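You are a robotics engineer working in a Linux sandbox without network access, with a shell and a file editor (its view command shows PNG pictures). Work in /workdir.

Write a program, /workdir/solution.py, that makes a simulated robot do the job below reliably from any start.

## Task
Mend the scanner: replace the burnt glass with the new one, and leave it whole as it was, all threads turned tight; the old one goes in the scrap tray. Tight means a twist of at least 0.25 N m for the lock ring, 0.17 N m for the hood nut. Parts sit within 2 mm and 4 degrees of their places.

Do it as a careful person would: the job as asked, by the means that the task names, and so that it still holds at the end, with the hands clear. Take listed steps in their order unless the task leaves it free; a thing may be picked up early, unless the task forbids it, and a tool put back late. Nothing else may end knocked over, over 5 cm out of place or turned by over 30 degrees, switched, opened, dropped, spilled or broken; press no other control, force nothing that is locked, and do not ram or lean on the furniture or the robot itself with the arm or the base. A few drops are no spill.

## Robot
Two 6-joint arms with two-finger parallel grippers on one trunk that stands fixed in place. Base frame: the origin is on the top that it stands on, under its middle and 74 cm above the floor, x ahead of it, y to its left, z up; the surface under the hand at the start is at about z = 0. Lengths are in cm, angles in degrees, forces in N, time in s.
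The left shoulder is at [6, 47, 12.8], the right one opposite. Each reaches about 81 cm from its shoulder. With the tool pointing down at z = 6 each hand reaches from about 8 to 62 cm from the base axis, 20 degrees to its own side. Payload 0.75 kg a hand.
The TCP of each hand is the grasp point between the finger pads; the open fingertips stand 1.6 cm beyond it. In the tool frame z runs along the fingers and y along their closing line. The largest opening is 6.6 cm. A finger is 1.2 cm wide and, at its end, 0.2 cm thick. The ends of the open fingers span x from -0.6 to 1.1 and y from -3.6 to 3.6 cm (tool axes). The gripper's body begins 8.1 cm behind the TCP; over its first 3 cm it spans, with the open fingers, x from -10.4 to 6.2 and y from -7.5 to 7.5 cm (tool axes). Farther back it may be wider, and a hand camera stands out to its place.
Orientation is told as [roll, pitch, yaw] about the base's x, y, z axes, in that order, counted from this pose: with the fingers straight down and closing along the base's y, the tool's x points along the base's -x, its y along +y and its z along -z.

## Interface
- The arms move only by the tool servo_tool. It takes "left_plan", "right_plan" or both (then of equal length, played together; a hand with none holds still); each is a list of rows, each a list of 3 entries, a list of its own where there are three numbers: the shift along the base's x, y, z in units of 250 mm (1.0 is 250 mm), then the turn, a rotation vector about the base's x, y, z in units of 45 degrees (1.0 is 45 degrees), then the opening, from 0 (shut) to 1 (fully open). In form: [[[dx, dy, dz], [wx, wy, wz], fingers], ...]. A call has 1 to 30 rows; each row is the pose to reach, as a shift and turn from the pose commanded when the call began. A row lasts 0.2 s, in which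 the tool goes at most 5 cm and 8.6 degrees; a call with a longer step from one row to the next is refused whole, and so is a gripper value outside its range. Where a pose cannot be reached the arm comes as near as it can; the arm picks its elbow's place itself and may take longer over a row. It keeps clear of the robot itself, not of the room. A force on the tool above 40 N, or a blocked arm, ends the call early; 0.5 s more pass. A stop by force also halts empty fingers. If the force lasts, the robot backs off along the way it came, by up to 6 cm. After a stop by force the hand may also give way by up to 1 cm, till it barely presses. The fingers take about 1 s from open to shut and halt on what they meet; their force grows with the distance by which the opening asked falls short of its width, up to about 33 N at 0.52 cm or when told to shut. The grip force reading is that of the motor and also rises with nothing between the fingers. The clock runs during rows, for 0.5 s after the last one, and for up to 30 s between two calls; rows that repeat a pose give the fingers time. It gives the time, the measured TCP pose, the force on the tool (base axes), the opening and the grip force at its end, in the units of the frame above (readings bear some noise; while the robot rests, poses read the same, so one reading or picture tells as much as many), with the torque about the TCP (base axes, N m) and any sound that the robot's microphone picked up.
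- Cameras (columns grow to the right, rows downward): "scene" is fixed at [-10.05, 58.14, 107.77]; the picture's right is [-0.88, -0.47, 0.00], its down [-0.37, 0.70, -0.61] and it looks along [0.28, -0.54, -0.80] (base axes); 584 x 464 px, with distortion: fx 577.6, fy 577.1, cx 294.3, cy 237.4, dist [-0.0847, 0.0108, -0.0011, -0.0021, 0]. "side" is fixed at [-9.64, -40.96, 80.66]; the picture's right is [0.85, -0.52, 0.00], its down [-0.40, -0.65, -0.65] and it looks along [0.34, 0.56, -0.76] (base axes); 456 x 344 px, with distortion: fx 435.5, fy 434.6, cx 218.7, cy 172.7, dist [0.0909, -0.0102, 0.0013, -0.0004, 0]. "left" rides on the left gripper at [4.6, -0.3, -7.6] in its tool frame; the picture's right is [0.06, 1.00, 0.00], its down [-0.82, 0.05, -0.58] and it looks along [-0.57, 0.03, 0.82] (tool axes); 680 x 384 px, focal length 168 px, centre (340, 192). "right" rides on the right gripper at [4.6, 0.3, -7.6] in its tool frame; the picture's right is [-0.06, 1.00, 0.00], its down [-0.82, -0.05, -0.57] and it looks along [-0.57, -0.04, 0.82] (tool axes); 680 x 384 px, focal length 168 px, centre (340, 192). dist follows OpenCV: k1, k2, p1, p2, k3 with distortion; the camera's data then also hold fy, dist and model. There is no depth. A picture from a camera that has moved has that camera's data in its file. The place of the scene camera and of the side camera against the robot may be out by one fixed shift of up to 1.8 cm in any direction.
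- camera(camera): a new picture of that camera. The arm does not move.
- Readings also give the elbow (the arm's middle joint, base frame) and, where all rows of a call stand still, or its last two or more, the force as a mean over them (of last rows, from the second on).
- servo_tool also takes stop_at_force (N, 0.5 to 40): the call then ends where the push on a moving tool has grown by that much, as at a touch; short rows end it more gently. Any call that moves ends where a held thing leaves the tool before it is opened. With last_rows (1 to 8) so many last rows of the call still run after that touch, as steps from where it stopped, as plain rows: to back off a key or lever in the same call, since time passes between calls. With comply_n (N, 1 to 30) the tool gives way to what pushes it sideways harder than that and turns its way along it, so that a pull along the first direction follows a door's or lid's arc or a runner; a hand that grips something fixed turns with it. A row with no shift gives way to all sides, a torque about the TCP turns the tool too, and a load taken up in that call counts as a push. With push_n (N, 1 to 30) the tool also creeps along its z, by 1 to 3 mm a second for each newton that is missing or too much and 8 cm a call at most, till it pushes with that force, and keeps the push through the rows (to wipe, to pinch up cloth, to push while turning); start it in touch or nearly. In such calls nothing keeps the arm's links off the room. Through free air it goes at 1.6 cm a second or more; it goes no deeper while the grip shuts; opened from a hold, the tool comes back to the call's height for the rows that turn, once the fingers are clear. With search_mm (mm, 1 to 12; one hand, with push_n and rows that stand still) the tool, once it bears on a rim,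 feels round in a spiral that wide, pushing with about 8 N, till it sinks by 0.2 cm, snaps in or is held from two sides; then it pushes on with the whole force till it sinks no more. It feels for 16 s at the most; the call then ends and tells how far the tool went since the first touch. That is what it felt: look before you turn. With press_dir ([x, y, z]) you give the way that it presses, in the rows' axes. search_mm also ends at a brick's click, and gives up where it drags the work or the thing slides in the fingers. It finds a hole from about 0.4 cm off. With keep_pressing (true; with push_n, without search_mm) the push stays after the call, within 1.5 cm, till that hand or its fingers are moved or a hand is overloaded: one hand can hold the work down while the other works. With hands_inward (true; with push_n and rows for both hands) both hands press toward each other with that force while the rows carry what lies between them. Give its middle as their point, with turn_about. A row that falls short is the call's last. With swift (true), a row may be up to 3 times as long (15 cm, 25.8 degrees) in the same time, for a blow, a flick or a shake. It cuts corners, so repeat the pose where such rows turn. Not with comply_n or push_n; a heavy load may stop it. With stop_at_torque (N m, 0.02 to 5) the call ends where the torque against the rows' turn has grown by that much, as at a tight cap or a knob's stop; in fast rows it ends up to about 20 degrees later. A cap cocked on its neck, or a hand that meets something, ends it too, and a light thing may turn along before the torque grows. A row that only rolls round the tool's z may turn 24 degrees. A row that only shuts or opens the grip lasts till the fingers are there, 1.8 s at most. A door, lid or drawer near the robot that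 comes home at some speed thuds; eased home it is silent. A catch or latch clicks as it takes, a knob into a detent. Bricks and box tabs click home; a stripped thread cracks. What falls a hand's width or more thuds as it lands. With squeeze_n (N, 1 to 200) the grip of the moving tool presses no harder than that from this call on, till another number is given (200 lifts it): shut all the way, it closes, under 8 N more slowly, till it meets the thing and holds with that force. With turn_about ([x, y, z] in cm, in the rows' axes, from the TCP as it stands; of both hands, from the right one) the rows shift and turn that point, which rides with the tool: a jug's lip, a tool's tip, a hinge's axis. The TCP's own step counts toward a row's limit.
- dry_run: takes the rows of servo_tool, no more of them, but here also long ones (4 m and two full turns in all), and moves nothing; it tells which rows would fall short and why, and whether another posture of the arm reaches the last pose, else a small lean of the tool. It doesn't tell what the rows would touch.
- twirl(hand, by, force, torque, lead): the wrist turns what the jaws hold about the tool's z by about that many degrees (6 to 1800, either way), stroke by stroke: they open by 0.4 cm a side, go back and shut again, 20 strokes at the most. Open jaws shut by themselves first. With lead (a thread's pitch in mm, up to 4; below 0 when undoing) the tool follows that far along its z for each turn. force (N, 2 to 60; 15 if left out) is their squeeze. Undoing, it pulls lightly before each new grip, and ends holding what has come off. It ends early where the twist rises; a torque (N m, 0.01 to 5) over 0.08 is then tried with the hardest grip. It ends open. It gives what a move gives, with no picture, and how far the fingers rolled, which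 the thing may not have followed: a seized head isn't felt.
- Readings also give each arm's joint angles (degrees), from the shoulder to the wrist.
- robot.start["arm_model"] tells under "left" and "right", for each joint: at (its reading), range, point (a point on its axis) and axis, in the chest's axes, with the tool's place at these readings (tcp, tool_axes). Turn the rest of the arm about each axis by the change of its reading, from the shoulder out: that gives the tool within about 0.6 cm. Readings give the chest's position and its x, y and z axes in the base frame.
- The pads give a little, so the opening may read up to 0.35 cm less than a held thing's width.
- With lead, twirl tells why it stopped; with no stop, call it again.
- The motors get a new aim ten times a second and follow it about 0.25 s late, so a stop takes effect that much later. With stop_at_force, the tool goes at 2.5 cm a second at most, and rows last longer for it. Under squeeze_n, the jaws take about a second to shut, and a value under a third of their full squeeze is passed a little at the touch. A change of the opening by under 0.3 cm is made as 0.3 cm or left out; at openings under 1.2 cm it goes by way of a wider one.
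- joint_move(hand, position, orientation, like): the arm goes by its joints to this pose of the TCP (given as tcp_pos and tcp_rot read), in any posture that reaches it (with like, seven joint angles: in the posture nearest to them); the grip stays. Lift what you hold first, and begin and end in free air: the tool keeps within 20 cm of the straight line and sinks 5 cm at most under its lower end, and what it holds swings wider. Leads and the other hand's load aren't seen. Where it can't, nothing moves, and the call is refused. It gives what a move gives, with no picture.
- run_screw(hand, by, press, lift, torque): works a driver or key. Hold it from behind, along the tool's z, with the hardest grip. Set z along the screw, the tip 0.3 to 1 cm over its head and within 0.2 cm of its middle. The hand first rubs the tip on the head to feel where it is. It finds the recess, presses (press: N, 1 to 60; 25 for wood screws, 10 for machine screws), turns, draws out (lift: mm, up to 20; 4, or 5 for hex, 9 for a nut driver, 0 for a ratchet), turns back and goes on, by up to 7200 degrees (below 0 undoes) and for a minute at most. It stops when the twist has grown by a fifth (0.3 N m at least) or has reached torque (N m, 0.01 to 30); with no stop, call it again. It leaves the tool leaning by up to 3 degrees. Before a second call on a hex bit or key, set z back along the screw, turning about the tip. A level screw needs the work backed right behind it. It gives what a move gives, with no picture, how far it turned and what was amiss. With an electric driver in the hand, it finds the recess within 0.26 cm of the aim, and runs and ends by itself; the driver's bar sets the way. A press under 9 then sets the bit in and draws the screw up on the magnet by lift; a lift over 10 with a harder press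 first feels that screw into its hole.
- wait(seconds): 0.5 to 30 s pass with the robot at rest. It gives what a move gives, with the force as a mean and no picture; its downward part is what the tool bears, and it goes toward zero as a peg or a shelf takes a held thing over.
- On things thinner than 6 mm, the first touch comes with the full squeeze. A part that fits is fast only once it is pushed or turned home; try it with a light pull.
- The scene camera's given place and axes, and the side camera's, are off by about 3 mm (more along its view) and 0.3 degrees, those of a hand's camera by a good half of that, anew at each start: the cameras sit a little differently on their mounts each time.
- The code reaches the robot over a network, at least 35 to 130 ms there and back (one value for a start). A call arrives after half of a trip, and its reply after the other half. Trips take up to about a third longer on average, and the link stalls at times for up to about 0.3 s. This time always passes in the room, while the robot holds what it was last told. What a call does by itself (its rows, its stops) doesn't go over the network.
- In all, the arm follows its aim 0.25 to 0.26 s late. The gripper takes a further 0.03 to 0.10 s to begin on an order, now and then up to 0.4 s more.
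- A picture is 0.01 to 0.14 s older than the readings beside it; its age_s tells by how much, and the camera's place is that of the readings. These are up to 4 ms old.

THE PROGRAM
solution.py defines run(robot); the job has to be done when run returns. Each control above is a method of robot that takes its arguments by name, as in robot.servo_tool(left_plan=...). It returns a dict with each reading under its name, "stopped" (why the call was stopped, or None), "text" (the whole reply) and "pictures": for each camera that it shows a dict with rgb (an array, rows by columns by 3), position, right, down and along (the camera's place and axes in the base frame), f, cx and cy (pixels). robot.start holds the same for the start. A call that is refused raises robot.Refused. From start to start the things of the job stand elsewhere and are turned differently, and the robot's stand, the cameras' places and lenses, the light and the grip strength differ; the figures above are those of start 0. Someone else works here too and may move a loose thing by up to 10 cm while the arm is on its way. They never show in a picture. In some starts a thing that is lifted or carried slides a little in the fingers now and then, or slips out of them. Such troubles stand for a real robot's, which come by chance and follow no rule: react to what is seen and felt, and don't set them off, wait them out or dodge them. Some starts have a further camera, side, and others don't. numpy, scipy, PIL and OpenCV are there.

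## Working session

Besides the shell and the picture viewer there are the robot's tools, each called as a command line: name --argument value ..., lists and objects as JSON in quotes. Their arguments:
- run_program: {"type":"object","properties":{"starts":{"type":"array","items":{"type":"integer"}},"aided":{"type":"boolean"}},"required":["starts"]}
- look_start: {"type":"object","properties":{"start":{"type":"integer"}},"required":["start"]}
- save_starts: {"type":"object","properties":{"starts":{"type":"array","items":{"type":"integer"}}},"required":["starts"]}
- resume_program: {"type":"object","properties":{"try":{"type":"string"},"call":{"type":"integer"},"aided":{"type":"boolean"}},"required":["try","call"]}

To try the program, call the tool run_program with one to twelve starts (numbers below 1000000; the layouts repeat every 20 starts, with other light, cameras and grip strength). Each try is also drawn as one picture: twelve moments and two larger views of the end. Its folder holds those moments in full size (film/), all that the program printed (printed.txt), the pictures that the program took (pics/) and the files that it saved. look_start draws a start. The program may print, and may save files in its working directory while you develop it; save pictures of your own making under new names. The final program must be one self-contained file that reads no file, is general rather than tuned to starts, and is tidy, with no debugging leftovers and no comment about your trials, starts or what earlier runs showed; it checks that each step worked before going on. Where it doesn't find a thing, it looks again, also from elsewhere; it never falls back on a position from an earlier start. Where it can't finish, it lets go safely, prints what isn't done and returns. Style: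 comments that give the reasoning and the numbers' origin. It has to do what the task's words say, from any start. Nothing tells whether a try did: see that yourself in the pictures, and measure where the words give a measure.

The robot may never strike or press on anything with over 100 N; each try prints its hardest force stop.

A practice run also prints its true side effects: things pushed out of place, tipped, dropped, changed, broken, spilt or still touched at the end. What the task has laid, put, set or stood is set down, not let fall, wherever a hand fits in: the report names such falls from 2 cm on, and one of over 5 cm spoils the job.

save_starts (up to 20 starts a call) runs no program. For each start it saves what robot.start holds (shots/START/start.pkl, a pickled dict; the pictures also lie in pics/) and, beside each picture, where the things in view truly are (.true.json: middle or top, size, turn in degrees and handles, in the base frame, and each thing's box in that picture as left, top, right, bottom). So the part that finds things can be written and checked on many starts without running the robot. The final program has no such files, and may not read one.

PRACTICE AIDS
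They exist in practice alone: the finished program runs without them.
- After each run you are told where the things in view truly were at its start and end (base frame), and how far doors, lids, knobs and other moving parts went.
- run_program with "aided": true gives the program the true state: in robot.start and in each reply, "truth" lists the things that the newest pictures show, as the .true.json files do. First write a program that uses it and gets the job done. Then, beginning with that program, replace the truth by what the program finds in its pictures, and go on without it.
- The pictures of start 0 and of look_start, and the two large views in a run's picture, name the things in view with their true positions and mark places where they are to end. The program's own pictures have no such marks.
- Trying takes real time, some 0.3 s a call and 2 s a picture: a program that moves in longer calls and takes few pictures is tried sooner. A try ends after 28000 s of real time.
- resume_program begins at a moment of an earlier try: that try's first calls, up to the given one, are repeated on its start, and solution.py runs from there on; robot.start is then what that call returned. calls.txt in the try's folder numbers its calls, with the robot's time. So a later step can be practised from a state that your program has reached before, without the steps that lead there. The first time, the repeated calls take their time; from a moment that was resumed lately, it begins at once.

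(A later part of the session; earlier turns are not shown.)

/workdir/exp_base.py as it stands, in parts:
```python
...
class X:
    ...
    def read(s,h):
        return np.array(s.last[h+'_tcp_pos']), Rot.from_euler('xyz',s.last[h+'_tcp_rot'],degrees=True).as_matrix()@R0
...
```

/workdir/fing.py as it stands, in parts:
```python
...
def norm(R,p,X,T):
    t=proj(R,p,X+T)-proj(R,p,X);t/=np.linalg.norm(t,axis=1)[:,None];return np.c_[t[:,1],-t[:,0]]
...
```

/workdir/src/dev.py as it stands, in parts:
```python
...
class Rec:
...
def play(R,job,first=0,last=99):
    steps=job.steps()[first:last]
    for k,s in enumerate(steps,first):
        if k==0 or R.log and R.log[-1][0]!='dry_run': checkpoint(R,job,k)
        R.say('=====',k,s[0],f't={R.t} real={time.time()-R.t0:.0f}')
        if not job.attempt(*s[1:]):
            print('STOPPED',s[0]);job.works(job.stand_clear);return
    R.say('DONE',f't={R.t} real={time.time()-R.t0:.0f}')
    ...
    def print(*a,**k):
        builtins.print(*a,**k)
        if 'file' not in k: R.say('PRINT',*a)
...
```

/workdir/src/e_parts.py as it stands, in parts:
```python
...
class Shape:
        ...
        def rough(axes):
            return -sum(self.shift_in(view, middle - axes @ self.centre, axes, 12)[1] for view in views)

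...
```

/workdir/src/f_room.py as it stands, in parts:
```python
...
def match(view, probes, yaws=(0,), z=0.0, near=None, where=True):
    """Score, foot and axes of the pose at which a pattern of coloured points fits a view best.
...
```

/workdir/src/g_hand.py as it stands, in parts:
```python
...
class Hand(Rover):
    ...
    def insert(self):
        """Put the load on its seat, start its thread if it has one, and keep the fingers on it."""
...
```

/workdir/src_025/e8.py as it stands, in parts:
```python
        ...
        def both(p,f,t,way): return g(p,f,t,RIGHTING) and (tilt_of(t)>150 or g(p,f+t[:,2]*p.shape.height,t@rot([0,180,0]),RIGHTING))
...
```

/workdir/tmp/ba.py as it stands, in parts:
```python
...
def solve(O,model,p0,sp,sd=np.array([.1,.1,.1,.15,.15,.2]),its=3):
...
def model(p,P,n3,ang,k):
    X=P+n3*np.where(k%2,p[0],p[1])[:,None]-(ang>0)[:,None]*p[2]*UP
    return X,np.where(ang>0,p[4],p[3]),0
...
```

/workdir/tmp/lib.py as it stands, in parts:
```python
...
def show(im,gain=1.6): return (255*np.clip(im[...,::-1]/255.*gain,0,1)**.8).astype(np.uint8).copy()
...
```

```bash
cd /workdir; cat > tmp/tw.py <<'E'
import sys,re,glob
for f in sorted(glob.glob(f'/workdir/runs/{sys.argv[1]}_*/log.txt')):
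    L=[l for l in open(f).read().split('\n')]
    out=[];cur=None
    for l in L:
        m=re.match(r'\d+ +tighten \w (.*) t=',l)
        if m: cur=[m.group(1)];out.append(cur)
        if '=====' in l: cur=None
        m=re.search(r'turn (\S+) (True|False) roll (\S+) tw (\S+)',l)
        if m and cur is not None and (m.group(2)=='True' or m.group(1)=='-4'): cur.append(('S' if m.group(2)=='True' else '')+m.group(4)+'@'+str(round(float(m.group(3)))))
    for c in out:
        if c[0].startswith(sys.argv[2]): print(f.split('/')[-2],*c)
E
python3 tmp/tw.py '03[02]' lock; python3 tmp/tw.py '03[02]' hood
```

```text
030_start33 lock ring S-0.17@129 0.2@127 0.27@123 0.34@119 0.45@115 0.55@111
030_start65 lock ring S-0.18@157 0.26@154 0.31@151 0.38@147 0.43@143 0.59@139
030_start66 lock ring S-0.18@125 0.21@123 0.29@118 0.34@115 0.41@111 0.52@107
030_start68 lock ring S-0.16@147 0.23@145 0.27@141 0.34@137 0.45@134 0.54@130
030_start70 lock ring S-0.24@113 0.23@110 0.28@106 0.39@103 0.42@99 0.6@95
030_start73 lock ring S-0.16@134 0.23@130 0.25@126 0.3@122 0.36@119 0.36@115 0.5@111 0.59@107
030_start74 lock ring S-0.3@-53 0.33@-55 0.35@-59 0.46@-63 0.57@-67
030_start75 lock ring S-0.2@132 0.24@130 0.25@125 0.29@122 0.4@118 0.51@114
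030_start76 lock ring S-0.59@102 0.62@101 0.52@97
030_start77 lock ring S-0.18@131 0.18@128 0.29@124 0.32@120 0.43@116 0.53@112
030_start78 lock ring S-0.15@134 0.2@132 0.26@128 0.32@124 0.37@120 0.47@116 0.6@112
030_start79 lock ring S-0.16@143 0.19@140 0.22@137 0.29@132 0.37@129 0.43@125 0.57@121
032_start80 lock ring S-0.15@137 0.21@135 0.22@131 0.31@127 0.39@123 0.43@120 0.53@116
032_start81 lock ring S-0.51@44 0.85@43 0.92@39
032_start82 lock ring S-0.14@144 0.2@141 0.26@137 0.32@134 0.42@130 0.46@126 0.6@122
032_start83 lock ring S-0.18@128 0.23@126 0.27@122 0.34@118 0.45@114 0.56@110
032_start84 lock ring S-0.18@137 0.25@134 0.32@130 0.36@126 0.47@122 0.53@119
032_start85 lock ring S-0.17@152 0.24@150 0.29@146 0.37@142 0.45@138 0.52@134
032_start86 lock ring S-0.16@134 0.18@132 0.26@128 0.27@124 0.36@120 0.48@116 0.53@112
032_start87 lock ring S-0.17@127 0.14@124 0.25@120 0.35@116 0.43@112 0.51@109
032_start88 lock ring S-0.68@101 0.76@101 0.98@97
032_start89 lock ring S-0.19@150 0.18@148 0.3@144 0.36@140 0.41@136 0.53@132
032_start90 lock ring S-0.18@147 0.21@144 0.26@140 0.29@137 0.42@133 0.49@129
032_start91 lock ring S-0.21@144 0.27@142 0.32@138 0.41@134 0.5@130
030_start33 hood nut S-0.15@142 0.24@140 0.31@136 0.39@132
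030_start33 hood nut S-0.17@-104 0.28@-107 0.31@-111 0.33@-114 0.32@-119 0.22@-123 0.34@-127 0.41@-131
030_start65 hood nut S-0.14@142 0.22@139 0.24@136 0.3@132 0.3@128 0.27@124 0.31@119 0.34@116 0.43@112
030_start65 hood nut S-0.17@-85 0.25@-88 0.29@-92 0.36@-96 0.38@-100
030_start66 hood nut S-0.22@-22 0.29@-24 0.32@-28 0.28@-32 0.37@-36 0.37@-40
030_start66 hood nut S-0.19@-116 0.25@-118 0.32@-122 0.45@-126
030_start68 hood nut S-0.16@145 0.21@143 0.3@139 0.29@135 0.34@131 0.46@127
030_start68 hood nut S-0.21@-90 0.28@-92 0.25@-96 0.29@-100 0.35@-104 0.33@-108
030_start70 hood nut S-0.28@-3 0.37@-5 0.39@-9
030_start70 hood nut S-0.22@-97 0.31@-100 0.18@-104 0.27@-108 0.37@-111 0.4@-115
030_start73 hood nut S-0.18@146 0.25@144 0.3@139 0.35@136 0.31@132 0.4@128
030_start73 hood nut S-0.19@-112 0.24@-114 0.26@-117 0.36@-122 0.39@-126
030_start74 hood nut S-0.21@153 0.26@151 0.32@147 0.36@143
030_start74 hood nut S-0.18@-120 0.3@-123 0.31@-126 0.28@-130 0.27@-134 0.3@-138 0.36@-142 0.44@-146
030_start75 hood nut S-0.17@149 0.25@146 0.32@143 0.34@139 0.36@135
030_start75 hood nut S-0.17@-103 0.31@-106 0.33@-109 0.36@-113
030_start76 hood nut S-0.28@-12 0.32@-14 0.36@-18
030_start76 hood nut S-0.25@-106 0.24@-108 0.3@-112 0.33@-116 0.35@-121
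030_start77 hood nut S-0.24@-13 0.29@-16 0.27@-20 0.29@-24 0.28@-28 0.39@-31 0.43@-36
030_start77 hood nut S-0.17@-109 0.24@-111 0.33@-115 0.38@-118
030_start78 hood nut S-0.17@152 0.26@150 0.29@146 0.35@142 0.32@138 0.26@134 0.3@130 0.38@126
030_start78 hood nut S-0.23@-112 0.32@-114 0.33@-118 0.28@-122 0.26@-126 0.35@-130 0.38@-134
032_start80 hood nut S-0.18@144 0.23@142 0.31@138 0.34@134 0.28@130 0.29@126 0.31@122 0.39@118
032_start80 hood nut S-0.19@-107 0.24@-110 0.29@-114 0.39@-117
032_start81 hood nut S-0.19@153 0.2@151 0.3@147 0.27@143 0.34@139 0.37@135
032_start81 hood nut S-0.15@-97 0.3@-99 0.39@-103
032_start82 hood nut S-0.09@144 0.13@140 0.21@136 0.23@132 0.32@129 0.29@125 0.25@121 0.29@117 0.36@113 0.43@109
032_start82 hood nut S-0.1@-94 0.29@-96 0.34@-100 0.32@-103 0.29@-108 0.29@-112 0.34@-116 0.44@-120
032_start83 hood nut S-0.23@-14 0.29@-17 0.37@-21 0.38@-24
032_start83 hood nut S-0.16@-113 0.26@-115 0.31@-119 0.4@-123
032_start84 hood nut S-0.17@152 0.23@149 0.28@145 0.34@142 0.36@138
032_start84 hood nut S-0.2@-99 0.26@-101 0.32@-105 0.34@-109 0.33@-113 0.27@-117 0.3@-121 0.41@-125
032_start85 hood nut S-0.15@143 0.22@140 0.27@137 0.31@133 0.22@129 0.28@124 0.37@121 0.4@117
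032_start85 hood nut S-0.25@-87 0.23@-89 0.31@-94 0.25@-98 0.27@-102 0.36@-106 0.41@-109
032_start86 hood nut S-0.17@-19 0.3@-21 0.33@-25 0.36@-29
032_start86 hood nut S-0.2@-121 0.31@-124 0.34@-128 0.32@-132 0.15@-136 0.27@-140 0.38@-144 0.47@-148
032_start87 hood nut S-0.17@150 0.26@147 0.23@143 0.31@139 0.36@136
032_start87 hood nut S-0.23@-117 0.27@-119 0.33@-122 0.33@-126 0.28@-131 0.34@-134 0.39@-138
032_start88 hood nut S-0.18@143 0.28@141 0.28@137 0.22@132 0.28@129 0.35@125 0.35@121
032_start88 hood nut S-0.23@-98 0.3@-100 0.32@-104 0.37@-107
032_start89 hood nut S-0.2@138 0.23@136 0.25@132 0.36@128 0.3@124 0.28@120 0.26@116 0.3@112 0.41@108
032_start89 hood nut S-0.21@-91 0.34@-93 0.36@-97
032_start90 hood nut S-0.28@-10 0.38@-11 0.42@-16
032_start90 hood nut S-0.2@-97 0.28@-99 0.34@-103 0.4@-107
032_start91 hood nut S-0.12@15 0.16@13 0.2@9 0.26@5 0.36@1 0.32@-3
032_start91 hood nut S-0.17@-88 0.26@-92 0.29@-96 0.31@-100 0.36@-104 0.39@-108
```

```bash
cd /workdir; cp -r src src_032; cat src/[a-z]_*.py > tmp/all.py; python3 - <<'E'
import ast,re,collections
s=open('/workdir/tmp/all.py').read();t=ast.parse(s)
words=collections.Counter(re.findall(r'[A-Za-z_]\w*',re.sub(r'#.*','',re.sub(r'""".*?"""','',s,flags=re.S))))
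print('once:',[w for w,c in words.items() if c==1 and not w[0].isupper() or c==1 and w.isupper()])
for n in ast.walk(t):
    if isinstance(n,(ast.FunctionDef,ast.ClassDef)) and not ast.get_docstring(n) and n.end_lineno-n.lineno>4: print('nodoc',n.name,n.end_lineno-n.lineno)
L=s.split('\n');print(len(L),[sum(len(l)>k for l in L) for k in (100,110,120,130)])
E
python3 -m pyflakes tmp/all.py 2>&1 | head; python3 -m black --version 2>&1 | head -1; python3 --version; cat tmp/mock.py
```

```text
once: ['itertools', 'numpy', 'transform', 'as_rotvec', 'arccos', 'pi', 'cos', 'sin', 'tool_axes', 'down', 'fy', 'cx', 'cy', 'keepdims', 'fillConvexPoly', 'BORDER_REPLICATE', 'BORDER_CONSTANT', 'remap', 'INTER_LINEAR', 'borderMode', 'borderValue', 'fillPoly', '_gripper_width', 'joint_move', 'orientation', 'tcp_pos', 'from_euler', 'xyz', 'tcp_rot', 'wrist_force', 'wrist_torque', 'gripper_width', 'joint', 'angles', '_plan', 'servo_tool', 'ceil', 'too', 'short', 'inv', 'repeat', 'tile', 'hypot', 'ascontiguousarray', 'cvtColor', 'COLOR_RGB2HSV', 'returnPoints', 'diff', 'searchsorted', 'interp', 'full_like', 'boundingRect', 'matchTemplate', 'TM_CCORR', 'minMaxLoc', 'exp', 'silver', 'indexing', 'ij', 'dstack', 'set', 'unravel_index', 'unique', 'equations', 'barrel', 'studs', 'scrap', 'scene', 'do', 'dry_run', 'text', 'finds', 'make', 'ptp', 'has', 'there', 'sits', 'askew', 'onto', 'sit', 'jams', 'of', 'thread', 'what', 'looked', 'something', 'wait', 'seconds', 'nut', 'lock', 'iter', 'nowhere', 'close', 'hard', 'lies', 'that', 'still', 'away', 'mend', 'done', 'join', 'mended']
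nodoc mend 9
nodoc __init__ 9
nodoc __init__ 8
nodoc project 10
nodoc __init__ 11
nodoc note 11
nodoc look 8
nodoc rows 10
nodoc __init__ 8
nodoc __init__ 12
nodoc __init__ 18
nodoc accept 7
nodoc __init__ 7
nodoc set_down 6
nodoc __init__ 12
nodoc prepare 10
nodoc discard 8
nodoc put_on 12
nodoc steps 7
1931 [211, 106, 38, 10]
python3.13: No module named pyflakes
python3.13: No module named black
Python 3.13.15
from lib import *
import solution as S,time,traceback
T=pickle.load(open('T.pkl','rb'))
class Rob:
    class Refused(Exception): pass
    def __init__(s,k): s.start=pickle.load(open(f'../shots/{k}/start.pkl','rb'));s.rows=0;s.calls=0;s.trace=[];s.notes=[]
    def camera(s,camera): return s.start
    def dry_run(s,**k): return {"text":""}
def send(a,commands,openings=None,**o):
    R=a.robot;R.calls+=1+len(commands)//31;R.rows+=len(commands);p0,A0,_=a.chain.forward(a.command)
    for c in commands:
        p,A,_=a.chain.forward(c);w=rotvec(A@A0.T)
        if length(p-p0)>4.9 or (length(w)>8.5 and length(np.cross(w,A[:,2]))>.2) or length(w)>23.9: R.notes.append(f'step {length(p-p0):.1f} {length(w):.1f}')
        if (c<a.chain.limits[:,0]).any() or (c>a.chain.limits[:,1]).any(): R.notes.append(f'limit {c}')
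        p0,A0=p,A;R.trace.append((a.side,p))
        a.load=np.clip(a.load+c-a.command,-a.FRICTION,a.FRICTION);a.command=np.array(c)
    a.q=a.command-a.sag-a.load
    if openings: a.opening=openings[-1]
    a.width=a.opening
S.Arm.send=send
H=S.Hand
H.see=lambda a,**k:setattr(a,'edges',4) or View(a.robot.start['pictures']['scene'])
H.behold=H.check_width=lambda *a:None
S.Shape.shift_in=lambda *a:(0,1)
def lower(a,foot,axes,tip):
    z=max(foot[2],a.held.seat[2] if a.room.over_scanner(foot) else .4*a.room.in_tray(foot*[1,1,0])-a.held.shape.bottom(axes@a.hold));a.move(np.r_[foot[:2],z]-axes@a.tip,axes);return z>foot[2]
H.lower=lower
def uns(a,p): p.place[2]=p.seat[2];a.regrip(p,-160);a.turn(p,320);p.foot=a.pose()[0]-p.grip*UP
H.unscrew=uns
def tig(a,p): p.place[2]=p.tight;a.regrip(p,160);a.turn(p,-200);a.withdraw(p)
H.tighten=tig;H.spans=lambda *a:True;H.comes_off=lambda a:False
tb=H.take_bearings
def tb2(a): a.surveyed=True;tb(a)
H.take_bearings=tb2
S.Arm.look=lambda a:None;S.Arm.unlock_elbow=lambda a:None
lg=H.let_go
def lg2(a):
    p=a.held;lg(a);a.robot.notes.append(f'{a.side[0]}:{p.name.split()[0]}({p.foot[0]:.0f},{p.foot[1]:.0f})' if p.foot[2]<2 else f'{a.side[0]}:{p.name.split()[0]}');a.robot.put.append([s for s in p.solids()])
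H.let_go=lg2
ims=[]
for k in [int(a) for a in sys.argv[1:] if a!='-v'] or range(20):
    R=Rob(k);R.put=[];t=T[k];t0=time.time();J=S.Job(R);room=J.room
    if 'scrap tray' not in t: t['scrap tray']={13:dict(centre=[42,-13.5,0],yaw=0),16:dict(centre=[16.7,-12,0],yaw=-90)}[k]
    def spot(th,v):
        n={'scanner':'air hood'}.get(th.name,th.name);c=np.array([*t[n]['centre'][:2],0.]);A=spin(t[n]['yaw']+(0 if 'tray' in n else 90))
        return 1,c+A@[-9.65*(n=='leaflet'),0,0],A if n!='new glass' else np.eye(3)
    room.spot=spot
    for h in J.hands: h.mount=(np.array([4.6,0,-7.6]),np.eye(3))
    try:
        for s in J.steps(): s[1](*s[2:])
        for h in J.hands: h.rest()
    except Exception as e: R.notes.append('FAIL '+s[0]+' '+repr(e))
    print(k,R.calls,R.rows,round(time.time()-t0),*[n for n in R.notes if n[1]!=':' or '-v' in sys.argv])
    im=np.full((440,360,3),255,np.uint8);px=lambda p:np.round((np.array(p)[...,:2]*[1,-1]+[15,55])*4).astype(np.int32)
    for th in (room.leaflet,room.tray,room.scanner,room.body):
        for s in th.solids(): cv2.polylines(im,[cv2.convexHull(px(s))],True,(0,0,0))
    for so in R.put:
        for s in so: cv2.polylines(im,[cv2.convexHull(px(s))],True,(0,0,255))
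    cv2.circle(im,tuple(px(t['new glass']['centre']).tolist()),7,(0,180,200),2)
    for side,c in(('left',(255,150,0)),('right',(0,200,0))): cv2.polylines(im,[px([p for s,p in R.trace if s==side])],False,c)
    cv2.putText(im,str(k),(5,20),0,.7,(0,0,0));ims.append(im)
sheet(ims,5)
```

```bash
cd /workdir/src; cat > a_geom.py <<'E'
"""Mend the scanner: change its burnt glass and screw it together again.

The steps are those of the leaflet, first backwards and then forwards.  The hood nuts, the hood,
the lock ring and the seal come off and are set down on the table, the burnt glass goes in the
tray, the new one goes in, and the rest goes back on.

The arms' readings are off by millimetres and degrees, while the fits have a millimetre of play.
So all fine work goes by the hand cameras: the scanner's top tells where a hand truly is (Survey),
and a part's outline tells where it stands or how it sits in the fingers (Shape).  Each step checks
its result by sight or by feel and raises Trouble if that is wrong.  The hands then get empty and
clear, a part that has gone astray is looked for, and the step is begun again (Job).

Lengths are in cm, angles in degrees, forces in N and torques in N m.
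"""

from copy import copy
from itertools import product

import cv2
import numpy as np
from scipy.spatial import ConvexHull
from scipy.spatial.transform import Rotation

# ---------------------------------------------------------------------------------------- Geometry

# The scanner, in its own frame: origin on the table under the lens, y along the
# line of the two studs.  Sizes were measured in hand-camera pictures.
PLATE_X, PLATE_Y, PLATE_Z = 4.53, 8.77, 6.2   # half sizes and height of the black top
PLATE_THICK = 1.0
STUD_Y = 7.0

# The gripper, in the tool frame (from the robot's data sheet).
FULL_OPEN = 6.6
TIP = 1.6                                     # the fingertips stand this far beyond the TCP
DOWN = np.diag([-1.0, 1.0, -1.0])             # tool axes at roll = pitch = yaw = 0

UP = np.array([0.0, 0.0, 1.0])


class Trouble(Exception):
    """A step did not work out."""


def rot(vector):
    """The matrix of a rotation vector."""
    return cv2.Rodrigues(np.radians(np.asarray(vector, float)))[0]


def rotvec(matrix):
    return Rotation.from_matrix(matrix).as_rotvec(degrees=True)


def spin(yaw):
    return rot([0.0, 0.0, yaw])


def facing(yaw, lean=0.0):
    """Axes of a tool that points down, leaning about its closing line (above 0: camera up)."""
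    return spin(yaw) @ DOWN @ rot([0.0, lean, 0.0])


def lean_for(axis):
    """The lean at which an axis, given in the tool frame, points up."""
    return np.degrees(np.arctan2(axis[0], -axis[2]))


def aligning(axis, goal):
    """The least turn that takes one direction to another."""
    normal = np.cross(axis, goal)
    return rot(normal / (length(normal) + 1e-9) * np.degrees(np.arctan2(length(normal), axis @ goal)))


def wrap(angle, period=360.0):
    return (angle + period / 2) % period - period / 2


def tilt_of(axes):
    """The angle between a part's axis and the vertical."""
    return np.degrees(np.arccos(np.clip(axes[2, 2], -1, 1)))


def heading_of(vector):
    return np.degrees(np.arctan2(vector[1], vector[0]))


def yaw_of(axes):
    """Heading of a part or a tool whose y axis is about level."""
    return np.degrees(np.arctan2(-axes[0, 1], axes[1, 1]))


def length(vector):
    return float(np.linalg.norm(vector))


def circle(centre, radius, count=24):
    angle = np.arange(count) * 2 * np.pi / count
    return np.asarray(centre, float) + radius * np.c_[np.cos(angle), np.sin(angle), 0 * angle]


def box(x, y, z):
    """The corners of a level rectangle, from its half sizes and its height."""
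    return np.array([[-x, -y, z], [x, -y, z], [x, y, z], [-x, y, z]], float)


def ramp(value, low, high):
    """0 at `low` and 1 at `high`, with an even slope between them."""
    return np.clip((value - low) / (high - low), 0, 1)


class Chain:
    """Kinematics of one arm, from the model that the robot gives."""

    REAL = [0, 1, 3, 4, 5, 6]                 # the third of the seven readings is no joint

    def __init__(self, model, chest, chest_axes):
        to_base = np.array(chest_axes).T
        self.at = np.array(model["at"])[self.REAL]
        self.limits = np.array(model["range"])[self.REAL]
        self.points = np.array(model["point"])[self.REAL] @ to_base.T + chest
        axes = np.array(model["axis"])[self.REAL] @ to_base.T
        self.axes = axes / np.linalg.norm(axes, axis=1)[:, None]
        self.tcp = to_base @ model["tcp"] + chest
        self.tool = Rotation.from_matrix(to_base @ np.array(model["tool_axes"]).T).as_matrix()
        self.shoulder = self.points[1]

    def forward(self, q):
        """TCP, tool axes and the Jacobian (cm and degrees per degree) at joint angles q."""
        turn, shift, axes, points = np.eye(3), np.zeros(3), [], []
        for axis, point, angle in zip(self.axes, self.points, q - self.at):
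            axes.append(turn @ axis)
            points.append(turn @ point + shift)
            step = rot(axis * angle)
            shift = shift + turn @ (point - step @ point)
            turn = turn @ step
        tcp, axes = turn @ self.tcp + shift, np.array(axes)
        jacobian = np.vstack([np.radians(np.cross(axes, tcp - np.array(points))).T, axes.T])
        return tcp, turn @ self.tool, jacobian

    def elbow(self, q):
        point = self.points[2]
        for k in (1, 0):
            point = self.points[k] + rot(self.axes[k] * (q[k] - self.at[k])) @ (point - self.points[k])
        return point

    def inverse(self, tcp, axes, q):
        """Joint angles near q for a pose, or None where the arm is too short."""
        q = np.array(q, float)
        for _ in range(40):
            now, now_axes, jacobian = self.forward(q)
            error = np.r_[tcp - now, rotvec(axes @ now_axes.T)]
            if np.abs(error).max() < 1e-3:
                return q
            step = np.linalg.lstsq(jacobian, error, rcond=None)[0]
            q += step * min(1.0, 25.0 / np.abs(step).max())
            q[2] = max(q[2], 3.0)             # never through the stretched elbow
        return None
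E
cat > b_view.py <<'E'


# ---------------------------------------------------------------------------------------- Pictures

# Middle and half width of each colour's hue.  Brass mirrors the green table, so its range is wide.
HUES = {"brass": (52.0, 27.0), "red": (5.0, 20.0), "blue": (214.0, 20.0)}


def paint(rgb, colour):
    """How much each pixel looks like a colour, from 0 to 1.

    Brightness counts only against the table's, since the light differs.  The 8 keeps the grain
    of dark pixels from passing for colour."""
    rgb = np.ascontiguousarray(rgb, np.float32)
    hue, saturation, value = np.moveaxis(cv2.cvtColor(rgb, cv2.COLOR_RGB2HSV), -1, 0)
    if colour in HUES:
        middle, width = HUES[colour]
        vivid = ramp(saturation * value / (value + 8), 0.28, 0.45)
        return ramp(np.abs(wrap(hue - middle)), width + 6, width - 6) * vivid
    # The table's green exceeds its red and blue by a fifth; the light's cast is under a twentieth.
    green = (rgb[..., 1] - (rgb[..., 0] + rgb[..., 2]) / 2) / (value + 8)
    table = ramp(green, 0.07, 0.13) * ramp(np.abs(hue - 120), 60, 45)
    if colour == "table":
        return table
    light = np.median(value[table > 0.9]) if (table > 0.9).any() else np.median(value)
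    if colour == "black":
        return ramp(value / light, 0.62, 0.42) * ramp(green, 0.16, 0.10)
    if colour == "paper":
        return ramp(value / light, 1.05, 1.3) * ramp(green, 0.13, 0.07) * ramp(saturation, 0.35, 0.25)
    return ramp(green, 0.13, 0.07) * ramp(saturation, 0.35, 0.22) * ramp(value / light, 0.5, 0.75)   # silver


class View:
    """A picture and the pose of its camera (columns of `axes`: right, down, along)."""

    def __init__(self, picture, position=None, axes=None):
        self.rgb = picture["rgb"].astype(np.float32)
        self.position = np.array(picture["position"]) if position is None else position
        self.axes = np.array([picture[k] for k in ("right", "down", "along")]).T if axes is None else axes
        self.focal = np.array([picture["f"], picture.get("fy", picture["f"])])
        self.centre = np.array([picture["cx"], picture["cy"]]) - 0.5   # pixel middles are whole numbers
        self.dist = picture.get("dist")
        self.hidden = np.zeros(self.rgb.shape[:2], np.uint8)           # what the fingers and their load cover
        self.colours = {}

    def project(self, points):
        """The pixels at which points show, through the lens's distortion if it has any."""
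        local = (points - self.position) @ self.axes
        xy = local[..., :2] / np.maximum(local[..., 2:], 1e-3)
        if self.dist is not None:
            k1, k2, p1, p2, k3 = self.dist
            x, y = np.moveaxis(np.clip(xy, -1.2, 1.2), -1, 0)          # the lens model holds in the picture only
            r2 = x * x + y * y
            gain = 1 + r2 * (k1 + r2 * (k2 + r2 * k3))
            xy = np.stack([x * gain + 2 * p1 * x * y + p2 * (r2 + 2 * x * x),
                           y * gain + p1 * (r2 + 2 * y * y) + 2 * p2 * x * y], -1)
        return xy * self.focal + self.centre

    def outward(self, points, tangents):
        """Pixels of points on an outline, and the unit normals to the left of their tangents."""
        pixels = self.project(points)
        along = self.project(points + 0.01 * tangents) - pixels
        along /= np.linalg.norm(along, axis=-1, keepdims=True)
        return pixels, np.stack([along[..., 1], -along[..., 0]], -1)

    def cover(self, mask, points):
        """Mark the convex outline of some points in a mask."""
        pixels = np.clip(self.project(points), -4000, 4000)
        return cv2.fillConvexPoly(mask, cv2.convexHull(np.round(pixels).astype(np.int32)), 1)

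    def paint(self, colour):
        if colour not in self.colours:
            self.colours[colour] = paint(self.rgb, colour)
        return self.colours[colour]


def sample(image, pixels, outside=None):
    """Image values at fractional pixels; the last axis of the result is the channel."""
    flat = pixels.reshape(-1, pixels.shape[-2], 2).astype(np.float32)
    border = cv2.BORDER_REPLICATE if outside is None else cv2.BORDER_CONSTANT
    values = cv2.remap(image, flat, None, cv2.INTER_LINEAR, borderMode=border, borderValue=(outside or 0,) * 4)
    return values.reshape(*pixels.shape[:-1], -1)


STEP = 0.25                                   # profiles across an edge are read every quarter pixel


def profiles(image, pixels, normals, reach):
    """Offsets within reach, and the image one pixel inside and outside of each."""
    offsets = np.arange(-reach - 1, reach + 1 + STEP / 2, STEP)
    values = sample(image, pixels[:, None] + normals[:, None] * offsets[:, None])
    span = int(1 / STEP)
    return offsets[span:-span], values[:, :-2 * span], values[:, 2 * span:]


def dark_edge(view, pixels, normals, reach):
    """Offsets, the colour step at each, and how well it fits the border of something black."""
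    offsets, inner, outer = profiles(view.rgb, pixels, normals, reach)
    step = np.linalg.norm(outer - inner, axis=2) * (outer.max(2) > inner.max(2))
    return offsets, step, np.minimum(step / (inner.max(2) + 25), 0.8)


def peaks(offsets, step, guess):
    """Middle and height of the step that lies within a pixel of each guess."""
    near = np.abs(offsets - guess[:, None]) <= 1.0
    top = (step * near).argmax(1)
    height = step[np.arange(len(step)), top]
    weight = np.clip(step - 0.6 * height[:, None], 0, None) * (np.abs(offsets - offsets[top][:, None]) <= 1.5)
    return (weight * offsets).sum(1) / (weight.sum(1) + 1e-9), height


def straight_edge(view, pixels, normals, reach):
    """How far the two ends of a straight dark edge lie from the predicted pixels, and its weight; or None."""
    offsets, step, fit = dark_edge(view, pixels, normals, reach + 2)
    place = np.linalg.norm(pixels - pixels[0], axis=1)
    mix = np.c_[1 - place / place[-1], place / place[-1]]
    # Try all lines in reach, so that glints and clutter at single points count for little.
    ends = np.arange(-reach, reach + 0.01, 0.5)
    lines = np.stack(np.meshgrid(ends, ends), -1).reshape(-1, 2)
    lines = lines[np.abs(lines[:, 0] - lines[:, 1]) <= 1 + 0.15 * place[-1]]
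    index = np.round((lines @ mix.T - offsets[0]) / STEP).astype(int)
    score = fit[np.arange(len(fit)), index].mean(1) * (1 - 0.15 * (lines ** 2).mean(1) / reach ** 2)
    line = lines[score.argmax()]
    # Refine the best one by the points that are sharp (a step of 20 grey levels) and within a third of a pixel.
    found, height = peaks(offsets, step, mix @ line)
    for _ in range(4):
        weight = np.minimum(height / 20, 1) ** 2 / (1 + ((found - mix @ line) / 0.35) ** 2)
        line = np.linalg.solve(mix.T @ (mix * weight[:, None]) + 1e-3 * np.eye(2),
                               mix.T @ (found * weight) + 1e-3 * line)
    if weight.mean() < 0.35 or score.max() < 0.12:
        return None
    return line, weight.sum()


# Outline of a finger in the tool frame, with y counted from its pad: the two corners of the tip,
# then a point farther back on the camera's side and on the far side.  Measured in the hand's own pictures.
FINGER = np.array([[0.883, 0.026, 1.642], [-0.119, 0.006, 1.590], [1.569, 1.871, -2.0], [-2.125, 0.560, -4.0]])


def finger_outline(side, width):
    return (FINGER + [0, width / 2, 0]) * [1, side, 1]


def camera_mount(picture, hand, width):
    """Place and axes of a hand camera in the tool frame, or None if the fingers do not show.

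    The camera sits up to 3 mm off its place on the data sheet, so that is fitted to the
    outline of the fingers.  Its turn is off by 0.2 degrees only, and is left as given."""
    s = 1 if hand == "left" else -1
    axes = Rotation.from_matrix(np.array([[s * 0.0597, 0.9982, 0.0002], [-0.8166, s * 0.0488, -0.5751],
                                          [-0.5741, s * 0.0343, 0.8181]]).T).as_matrix()
    drawn = np.array([4.647, -s * 0.283, -7.594])
    view = View(picture, drawn.copy(), axes)
    edges = []
    for side in (-1, 1):
        near, far, back, far_back = finger_outline(side, width)
        for a, b, first, last in ((near, far, 0.2, 0.8), (back, near, 0.4, 0.93), (far, far_back, 0.05, 0.8)):
            edges.append((a + np.linspace(first, last, 14)[:, None] * (b - a), side * (a - b)))
    for reach in (8, 4, 2):
        # Least squares: the data sheet is good to 0.15 cm, the end of an edge to 0.3 pixels.
        rows, wanted = list(np.eye(3) / 0.15), list((drawn - view.position) / 0.15)
        for points, tangent in edges:
            pixels, normals = view.outward(points, tangent)
            edge = straight_edge(view, pixels, normals, reach)
            for end, offset in zip((0, -1), edge[0] if edge else ()):
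                moved = view.project(points[end] - 1e-3 * np.eye(3)) - pixels[end]
                rows.append(moved @ normals[end] / 1e-3 / 0.3)
                wanted.append(offset / 0.3)
        rows, wanted, weight = np.array(rows), np.array(wanted), np.ones(len(rows))
        for _ in range(5):
            shift = np.linalg.lstsq(rows * weight[:, None], wanted * weight, rcond=None)[0]
            weight[3:] = 1 / np.sqrt(1 + (rows @ shift - wanted)[3:] ** 2)
        view.position = view.position + shift
    return (view.position, axes) if weight[3:].sum() > 6 else None     # half of the twelve ends agree


def finger_mask(picture, mount, width):
    """The part of a hand's picture that its fingers cover: all below their upper outlines."""
    view = View(picture, *mount)
    for side in (-1, 1):
        near, far, back, far_back = view.project(finger_outline(side, width))
        knuckle = near + 2.2 * (back - near)
        outline = [far + 4 * (far_back - far), far, near, knuckle, knuckle + [side * 60, -8],
                   knuckle + [side * 600, 20], knuckle + [side * 600, 900]]
        cv2.fillPoly(view.hidden, [np.round(outline).astype(np.int32)], 1)
    return view.hidden
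E
cat > c_arm.py <<'E'


# ---------------------------------------------------------------------------------------- The arms

class Arm:
    """One arm.  It keeps its command in joint angles and makes up for the joints' friction."""

    # A moving joint trails its command by about this much (the low ends of measured values,
    # since too much would overshoot).
    FRICTION = np.array([0.22, 0.6, 0.33, 0.1, 0.08, 0.3])
    ROLL = 160.0                              # the wrist rolls 175 degrees each way
    EASY = [10.0, 70.0, 0.0, 100.0]           # the middle four joints, with the arm half out and the tool down
    BENT = 30.0                               # the elbow is straight at a reading of 11 degrees

    def __init__(self, robot, side, survey):
        self.robot, self.side, self.survey = robot, side, survey
        start = robot.start
        self.chain = Chain(start["arm_model"][side], np.array(start["chest position"]), start["chest axes"])
        self.roll_sense = np.sign(self.chain.axes[5, 2])
        self.mount = None                     # the camera's pose in the tool frame
        self.opening = start[side + "_gripper_width"]
        self.load = np.zeros(6)               # the share of the command that friction is holding back
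        self.note(start)
        self.unlock_elbow()
        # Rows count from the command, which is not told: it points straight down, at a round heading.
        self.command = self.chain.inverse(self.read_tcp, facing(round(yaw_of(self.read_axes) / 5) * 5), self.q)
        self.sag = self.command - self.q

    def unlock_elbow(self):
        """A stretched arm has fallen short of its command.  Draw it in, to a command that is known."""
        if self.q[2] < self.BENT:
            goal = self.read_tcp + spin(self.bearing(self.read_tcp)) @ [-7, 0, 2]
            like = np.insert(np.r_[self.q[0], self.EASY, self.q[5]], 2, 0.0)
            self.note(self.robot.joint_move(hand=self.side, position=list(goal), orientation=[0, 0, 0],
                                            like=list(like)))

    def note(self, reply):
        """Keep this arm's readings from a reply."""
        def get(name):
            return np.array(reply[f"{self.side}_{name}"])

        self.read_tcp = get("tcp_pos")
        self.read_axes = Rotation.from_euler("xyz", get("tcp_rot"), degrees=True).as_matrix() @ DOWN
        self.force, self.torque = get("wrist_force"), get("wrist_torque")
        self.width = float(get("gripper_width"))
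        q = get("joint angles")[Chain.REAL]
        # The pose is read more finely than the joint angles.
        fine = self.chain.inverse(self.read_tcp, self.read_axes, q)
        self.q = q if fine is None else fine

    def pose(self):
        """True TCP and tool axes, as far as the pictures have told."""
        return self.chain.forward(self.q + self.survey.offsets(self.side))[:2]

    def camera(self, errors):
        """The hand camera's place and axes, given the errors of the joints and of its own turn."""
        tcp, axes, _ = self.chain.forward(self.q + errors[:6])
        tips, turned = tcp + TIP * axes[:, 2], axes @ rot(errors[6:])   # the fingertips fix its place
        return tips + turned @ (self.mount[0] - TIP * UP), turned @ self.mount[1]

    def look(self):
        """A view from the hand camera.  The first one also finds how that is mounted."""
        picture = self.robot.camera(camera=self.side)["pictures"][self.side]
        if self.mount is None:
            self.mount = camera_mount(picture, self.side, self.width)
        if self.mount is None:
            raise Trouble(f"the {self.side} camera does not show its fingers")
        view = View(picture, *self.camera(self.survey.errors(self.side)))
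        view.hidden = finger_mask(picture, self.mount, self.width)
        return view

    def rows(self, commands, openings):
        """Joint commands as a plan for servo_tool, whose units are 25 cm and 45 degrees."""
        tcp, axes, _ = self.chain.forward(self.command)
        rows, before = [], np.zeros(3)
        for command, opening in zip(commands, openings):
            to, to_axes, _ = self.chain.forward(command)
            turn = rotvec(to_axes @ axes.T)
            if length(turn - before) > 180:   # count on past half a turn
                turn *= 1 - 360 / length(turn)
            rows.append([list((to - tcp) / 25), list(turn / 45), min(opening / FULL_OPEN, 1.0)])
            before = turn
        return {self.side + "_plan": rows}

    def send(self, commands, openings=None, **options):
        """Play joint commands, one a row.  Tells whether a stop that was asked for ended them."""
        openings = openings or [self.opening] * len(commands)
        for first in range(0, len(commands), 30):
            batch = slice(first, first + 30)
            reply = self.robot.servo_tool(**self.rows(commands[batch], openings[batch]), **options)
            self.note(reply)
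            self.opening = openings[batch][-1]
            if reply["stopped"]:
                # After a stop the robot's command stands where the arm is.
                self.command, self.load = self.q + self.sag, np.zeros(6)
                if "stop_at_torque" in options and "torque" in reply["stopped"]:
                    return True
                raise Trouble(reply["stopped"])
            for command in commands[batch]:
                self.load = np.clip(self.load + command - self.command, -self.FRICTION, self.FRICTION)
                self.command = np.array(command)
        return False

    def follow(self, path, opening=None, free=True):
        """Go through joint angles (as read), leading each joint by its friction.

        In free air, what is left of the gap to the command is the arm's sag.  The longer
        the way, the more that tells."""
        commands, load = [], self.load
        before = self.q if free else self.command - self.sag - load
        travel = np.abs(path[-1] - before)[:5].max()
        for q in path:
            moving = np.abs(q - before) > 0.02
            load = np.where(moving, np.sign(q - before) * self.FRICTION, load)
            before = np.where(moving, q, before)
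            commands.append(q + self.sag + load)
        self.send(commands + commands[-1:], opening and [opening] * (len(commands) + 1))
        if free:
            self.sag += min(0.6 + 0.02 * travel, 1.0) * (self.command - self.q - self.load - self.sag)

    def bearing(self, point):
        return heading_of(point - self.chain.shoulder)

    def roll_for(self, tcp, axes):
        """How far the tool is turned against the arm's own heading, counter-clockwise from above."""
        return wrap(yaw_of(axes) - self.bearing(tcp))

    def joints_for(self, tcp, axes):
        """Joint angles (as read) that truly give a pose, or None."""
        near = np.r_[self.chain.at[0], self.EASY, self.chain.at[5]]
        near[0] += (self.bearing(tcp) - self.bearing(self.chain.tcp)) * np.sign(self.chain.axes[0, 2])
        near[5] += (self.roll_for(tcp, axes) - self.roll_for(self.chain.tcp, self.chain.tool)) * self.roll_sense
        q = self.chain.inverse(tcp, axes, near)
        return None if q is None else q - self.survey.offsets(self.side)

    def reaches(self, tcp, axes):
        """Whether a pose leaves all joints some room, and neither the elbow nor the wrist is nearly straight."""
        q, (low, high) = self.joints_for(tcp, axes), self.chain.limits.T
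        return q is not None and q[2] > self.BENT and q[4] > 20 and bool(((low + 5 < q) & (q < high - 5)).all())

    def polar(self, point):
        """Bearing, distance from the shoulder's axis, and height."""
        return np.array([self.bearing(point), length((point - self.chain.shoulder)[:2]), point[2]])

    def unpolar(self, bearing, radius, height):
        return np.r_[self.chain.shoulder[:2], height] + spin(bearing) @ [radius, 0, 0]

    def line(self, start, end, speed):
        """Poses along an arc round the shoulder that starts and ends gently.  The wrist rolls evenly.

        In its middle it goes `speed` cm or 6.5 degrees a row, which is 1.5 times its mean
        and leaves a margin to the 8.6 degrees that a row may turn."""
        (now, now_axes), (tcp, axes) = start, end
        first, change = self.polar(now), self.polar(tcp) - self.polar(now)
        turn = change[0] + self.roll_for(tcp, axes) - self.roll_for(now, now_axes)
        lean = rotvec(axes @ (spin(turn) @ now_axes).T)
        way = length(change * [np.radians(first[1] + max(change[1], 0)), 1, 1])
        count = int(np.ceil(1.5 * max(way / speed, (abs(turn) + length(lean)) / 6.5, 0.6)))
        times = np.arange(1, count + 1) / count
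        return [(self.unpolar(*first + t * change), rot(t * lean) @ spin(t * turn) @ now_axes)
                for t in times ** 2 * (3 - 2 * times)]

    def trace(self, poses, opening=None, free=True):
        path = [self.joints_for(*pose) for pose in poses]
        if any(q is None for q in path):
            raise Trouble(f"the {self.side} arm is too short")
        self.follow(path, opening, free)

    def move(self, tcp, axes, opening=None, speed=3.5, free=True):
        self.trace(self.line(self.pose(), (tcp, axes), speed), opening, free)

    def miss(self, point, axes, tip):
        """How far a point of the tool (`tip`) and its axes are from their aim, and the joints' effect on both."""
        tcp, now_axes, jacobian = self.chain.forward(self.q + self.survey.offsets(self.side))
        lever = now_axes @ tip
        jacobian[:3] += np.radians(np.cross(jacobian[3:].T, lever)).T
        return np.r_[point - tcp - lever, rotvec(axes @ now_axes.T)], jacobian

    def settle(self, point, axes, tip=(0.0, 0.0, 0.0), within=0.07, height=0.25):
        """Bring a point of the tool to a place, with the tool's axes within a degree.

        The big joints stick and then jump by a millimetre, so the last correction is left
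        to the wrist, at the price of a slight lean."""
        scale, stress = 1 / np.array([within, within, height, 1.0, 1.0, 0.8]), np.array([5, 5, 1, 1, 1, 1])
        for _ in range(5):
            error, jacobian = self.miss(point, axes, tip)
            error *= scale
            if np.abs(error).max() < 1:
                return
            for joints in ([3, 4, 5], [0, 3, 4, 5], [1, 2, 3, 4, 5], [0, 1, 2, 3, 4, 5]):
                effect = jacobian[:, joints] * scale[:, None]
                step = np.zeros(6)
                step[joints] = np.linalg.lstsq(effect * stress[:, None], error * stress, rcond=None)[0]
                if np.abs(error - effect @ step[joints]).max() < 0.8:
                    break
            self.follow([self.q + step * k for k in np.linspace(0, 1, 2 + int(np.abs(step).max() / 2))[1:]])

    def lower(self, point, axes, tip):
        """Lower a point of the tool in small steps until it is at a place, or rests on something (then True).

        The big joints keep their direction, and so their friction; the wrist alone steers."""
        aim, lag, calm, steered = self.command - self.sag - self.load, 0.0, None, False
        error, jacobian = self.miss(point, axes, tip)
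        most = np.array([0.25, 0.25, 1.0])                        # of steering in one step: x, y and yaw
        while (gap := -error[2]) > 0.15:
            steered = length(error[:2]) > 0.12 and not steered    # far off the line: steer first
            step = 0.0 if steered else 0.3
            aim = aim + self.rise(-step)
            aim[3:] += 0.8 * np.linalg.solve(jacobian[[0, 1, 5], 3:], np.clip(error[[0, 1, 5]], -most, most))
            self.follow([aim], free=False)
            error, jacobian = self.miss(point, axes, tip)
            sunk = gap + error[2]
            lag += step - sunk
            calm = calm or max(self.force[2], 2.0)                # the force that friction alone shows
            # The arm is a spring of some 25 N a centimetre, so this lag is a push of about 10 N.
            if step and (lag > 0.38 and sunk < 0.13 or self.force[2] > calm + 6):
                return True
        return False

    def grip(self, opening, **options):
        """Take all push out of the command (friction keeps the arm where it is), then work the fingers."""
        self.send([self.q + self.sag] * 3, [self.opening, self.opening, opening], **options)
        self.load = np.zeros(6)

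    def rise(self, height):
        """The change of the joints that lifts the tool by a little."""
        jacobian = self.chain.forward(self.q + self.survey.offsets(self.side))[2]
        return np.linalg.solve(jacobian, [0, 0, height, 0, 0, 0])

    @property
    def roll(self):
        return self.q[5] * self.roll_sense

    def stroke(self, angle, rise=0.0, pace=23.0, **options):
        """Roll the wrist by `pace` degrees a row, counter-clockwise from above for a positive angle, while rising."""
        change = self.rise(rise)
        change[5] += angle * self.roll_sense

        def rows(pace):
            return [self.command + change * share for share in np.linspace(0, 1, 2 + int(abs(angle) / pace))[1:]]

        try:
            return self.send(rows(pace), **options)
        except self.robot.Refused:            # only a pure roll may go faster than 8.6 degrees a row
            return self.send(rows(8.0), **options)
E
cat > d_survey.py <<'E'


class Survey:
    """A Kalman filter for the scanner's place and the errors of the joint readings.

    The scanner is screwed to the table and its black top is a sharp rectangle.  Each
    picture of it tells where the hand truly is; a fixed offset in each joint carries
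    that over to other poses."""

    # Spread of the six offsets and of the camera's turn.  The data sheet gives 2 to 6 degrees at the fingertips.
    ARM = [1.0, 1.0, 1.0, 2.5, 2.5, 2.0, 0.2, 0.2, 0.2]
    DRIFT = np.array([0.03, 0.03, 0.03, 0.06, 0.06, 0.06, 0, 0, 0])   # play in the gears, from picture to picture

    def __init__(self):
        self.state = np.zeros(21)             # the scanner's x, y and yaw; the left arm; the right arm
        self.cov = np.diag(np.array([1.2, 1.2, 3.0] + 2 * self.ARM) ** 2)

    @staticmethod
    def span(side):
        return slice(3, 12) if side == "left" else slice(12, 21)

    def errors(self, side):
        return self.state[self.span(side)]

    def offsets(self, side):
        return self.errors(side)[:6]

    @property
    def axes(self):
        return spin(self.state[2])

    def place(self, points):
        """Points of the scanner's frame in the base frame."""
        return np.asarray(points, float) @ self.axes.T + [*self.state[:2], 0.0]

    def aim(self, view, arm, state):
        """Set a view's camera pose, in the scanner's frame, for a state."""
        position, axes = arm.camera(state[self.span(arm.side)])
        back = spin(-state[2])
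        view.position, view.axes = back @ (position - [*state[:2], 0.0]), back @ axes

    @staticmethod
    def plate_edges(view, solids):
        """The stretches of the top's four edges that a view (in the scanner's frame) shows."""
        hidden = view.hidden.copy()
        for solid in solids:
            view.cover(hidden, solid)
        hidden = cv2.dilate(hidden, np.ones((7, 7), np.uint8)).astype(np.float32)
        hidden[:4] = hidden[-4:] = hidden[:, :4] = hidden[:, -4:] = 1
        corners = box(PLATE_X, PLATE_Y, PLATE_Z)
        for a, b in zip(corners, np.roll(corners, -1, 0)):
            tangent = (b - a) / length(b - a)
            points = a + np.arange(0.3, length(b - a) - 0.29, 0.2)[:, None] * tangent
            beyond = (view.position - a) @ np.cross(tangent, UP)
            if beyond > 0:                    # seen from outside, the black ends at the plate's lower edge
                points = points - PLATE_THICK * UP
            points = points[sample(hidden, view.project(points))[:, 0] == 0]
            if len(points) >= 8:
                yield points, -tangent

    def absorb(self, view, arm, state, points, targets, normals, noise):
        """The state, its covariance and the misfits once points have been seen on lines in a view."""
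        def misfit(trial):
            self.aim(view, arm, trial)
            return ((targets - view.project(points)) * normals).sum(1)

        spread, units = noise, np.eye(len(state))
        for _ in range(4):
            error, slope = misfit(state), np.zeros((len(points), len(state)))
            for k in [0, 1, 2, *range(len(state))[self.span(arm.side)]]:
                slope[:, k] = (error - misfit(state + 1e-3 * units[k])) / 1e-3
            gain = self.cov @ slope.T @ np.linalg.inv(slope @ self.cov @ slope.T + np.diag(spread ** 2))
            state = self.state + gain @ (error + slope @ (state - self.state))
            error = misfit(state)
            spread = noise * np.sqrt(1 + (error / noise / 2) ** 4)       # a false edge loses its say
        cov = self.cov - gain @ slope @ self.cov
        return state, (cov + cov.T) / 2, error

    def update(self, view, arm, solids, rough=None):
        """Correct the state from a hand's view, in which `solids` hide some of the plate.

        `rough` is the scanner's foot and axes as that view suggests, for a first picture.
        Gives the number of edges that agreed; the view gets its corrected pose."""
        span, state, agreed = self.span(arm.side), self.state, 0
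        self.cov[span, span] += np.diag(self.DRIFT ** 2)
        solids = [(solid - self.place([0, 0, 0])) @ self.axes for solid in solids]
        if rough:                             # its corners are good to 3 pixels
            corners = np.repeat(box(PLATE_X, PLATE_Y, PLATE_Z), 2, 0)
            targets = view.project(corners @ rough[1].T + rough[0])
            state = self.absorb(view, arm, state, corners, targets, np.tile(np.eye(2), (4, 1)), np.full(8, 3.0))[0]
        for reach in (9, 4, 2) if rough else (5, 2):
            self.aim(view, arm, state)
            seen = []
            for points, tangent in self.plate_edges(view, solids):
                pixels, normals = view.outward(points, tangent)
                edge = straight_edge(view, pixels, normals, reach)
                for end, offset in zip((0, -1), edge[0] if edge else ()):
                    # Blur makes the black look 0.2 pixels larger.  A long edge is good to 0.3 pixels.
                    seen.append((points[end], pixels[end] + (offset - 0.2) * normals[end], normals[end],
                                 np.hypot(0.3, 0.8 / np.sqrt(edge[1]))))
            if not seen:
                agreed = 0
                break
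            points, targets, normals, noise = map(np.array, zip(*seen))
            state, cov, error = self.absorb(view, arm, state, points, targets, normals, noise)
            agreed = int((np.abs(error) < 2.5 * noise).reshape(-1, 2).all(1).sum())
        if agreed >= (3 if rough else 2):
            self.state, self.cov = state, cov
        view.position, view.axes = arm.camera(self.errors(arm.side))
        return agreed
E
```

```text
(no output)
```

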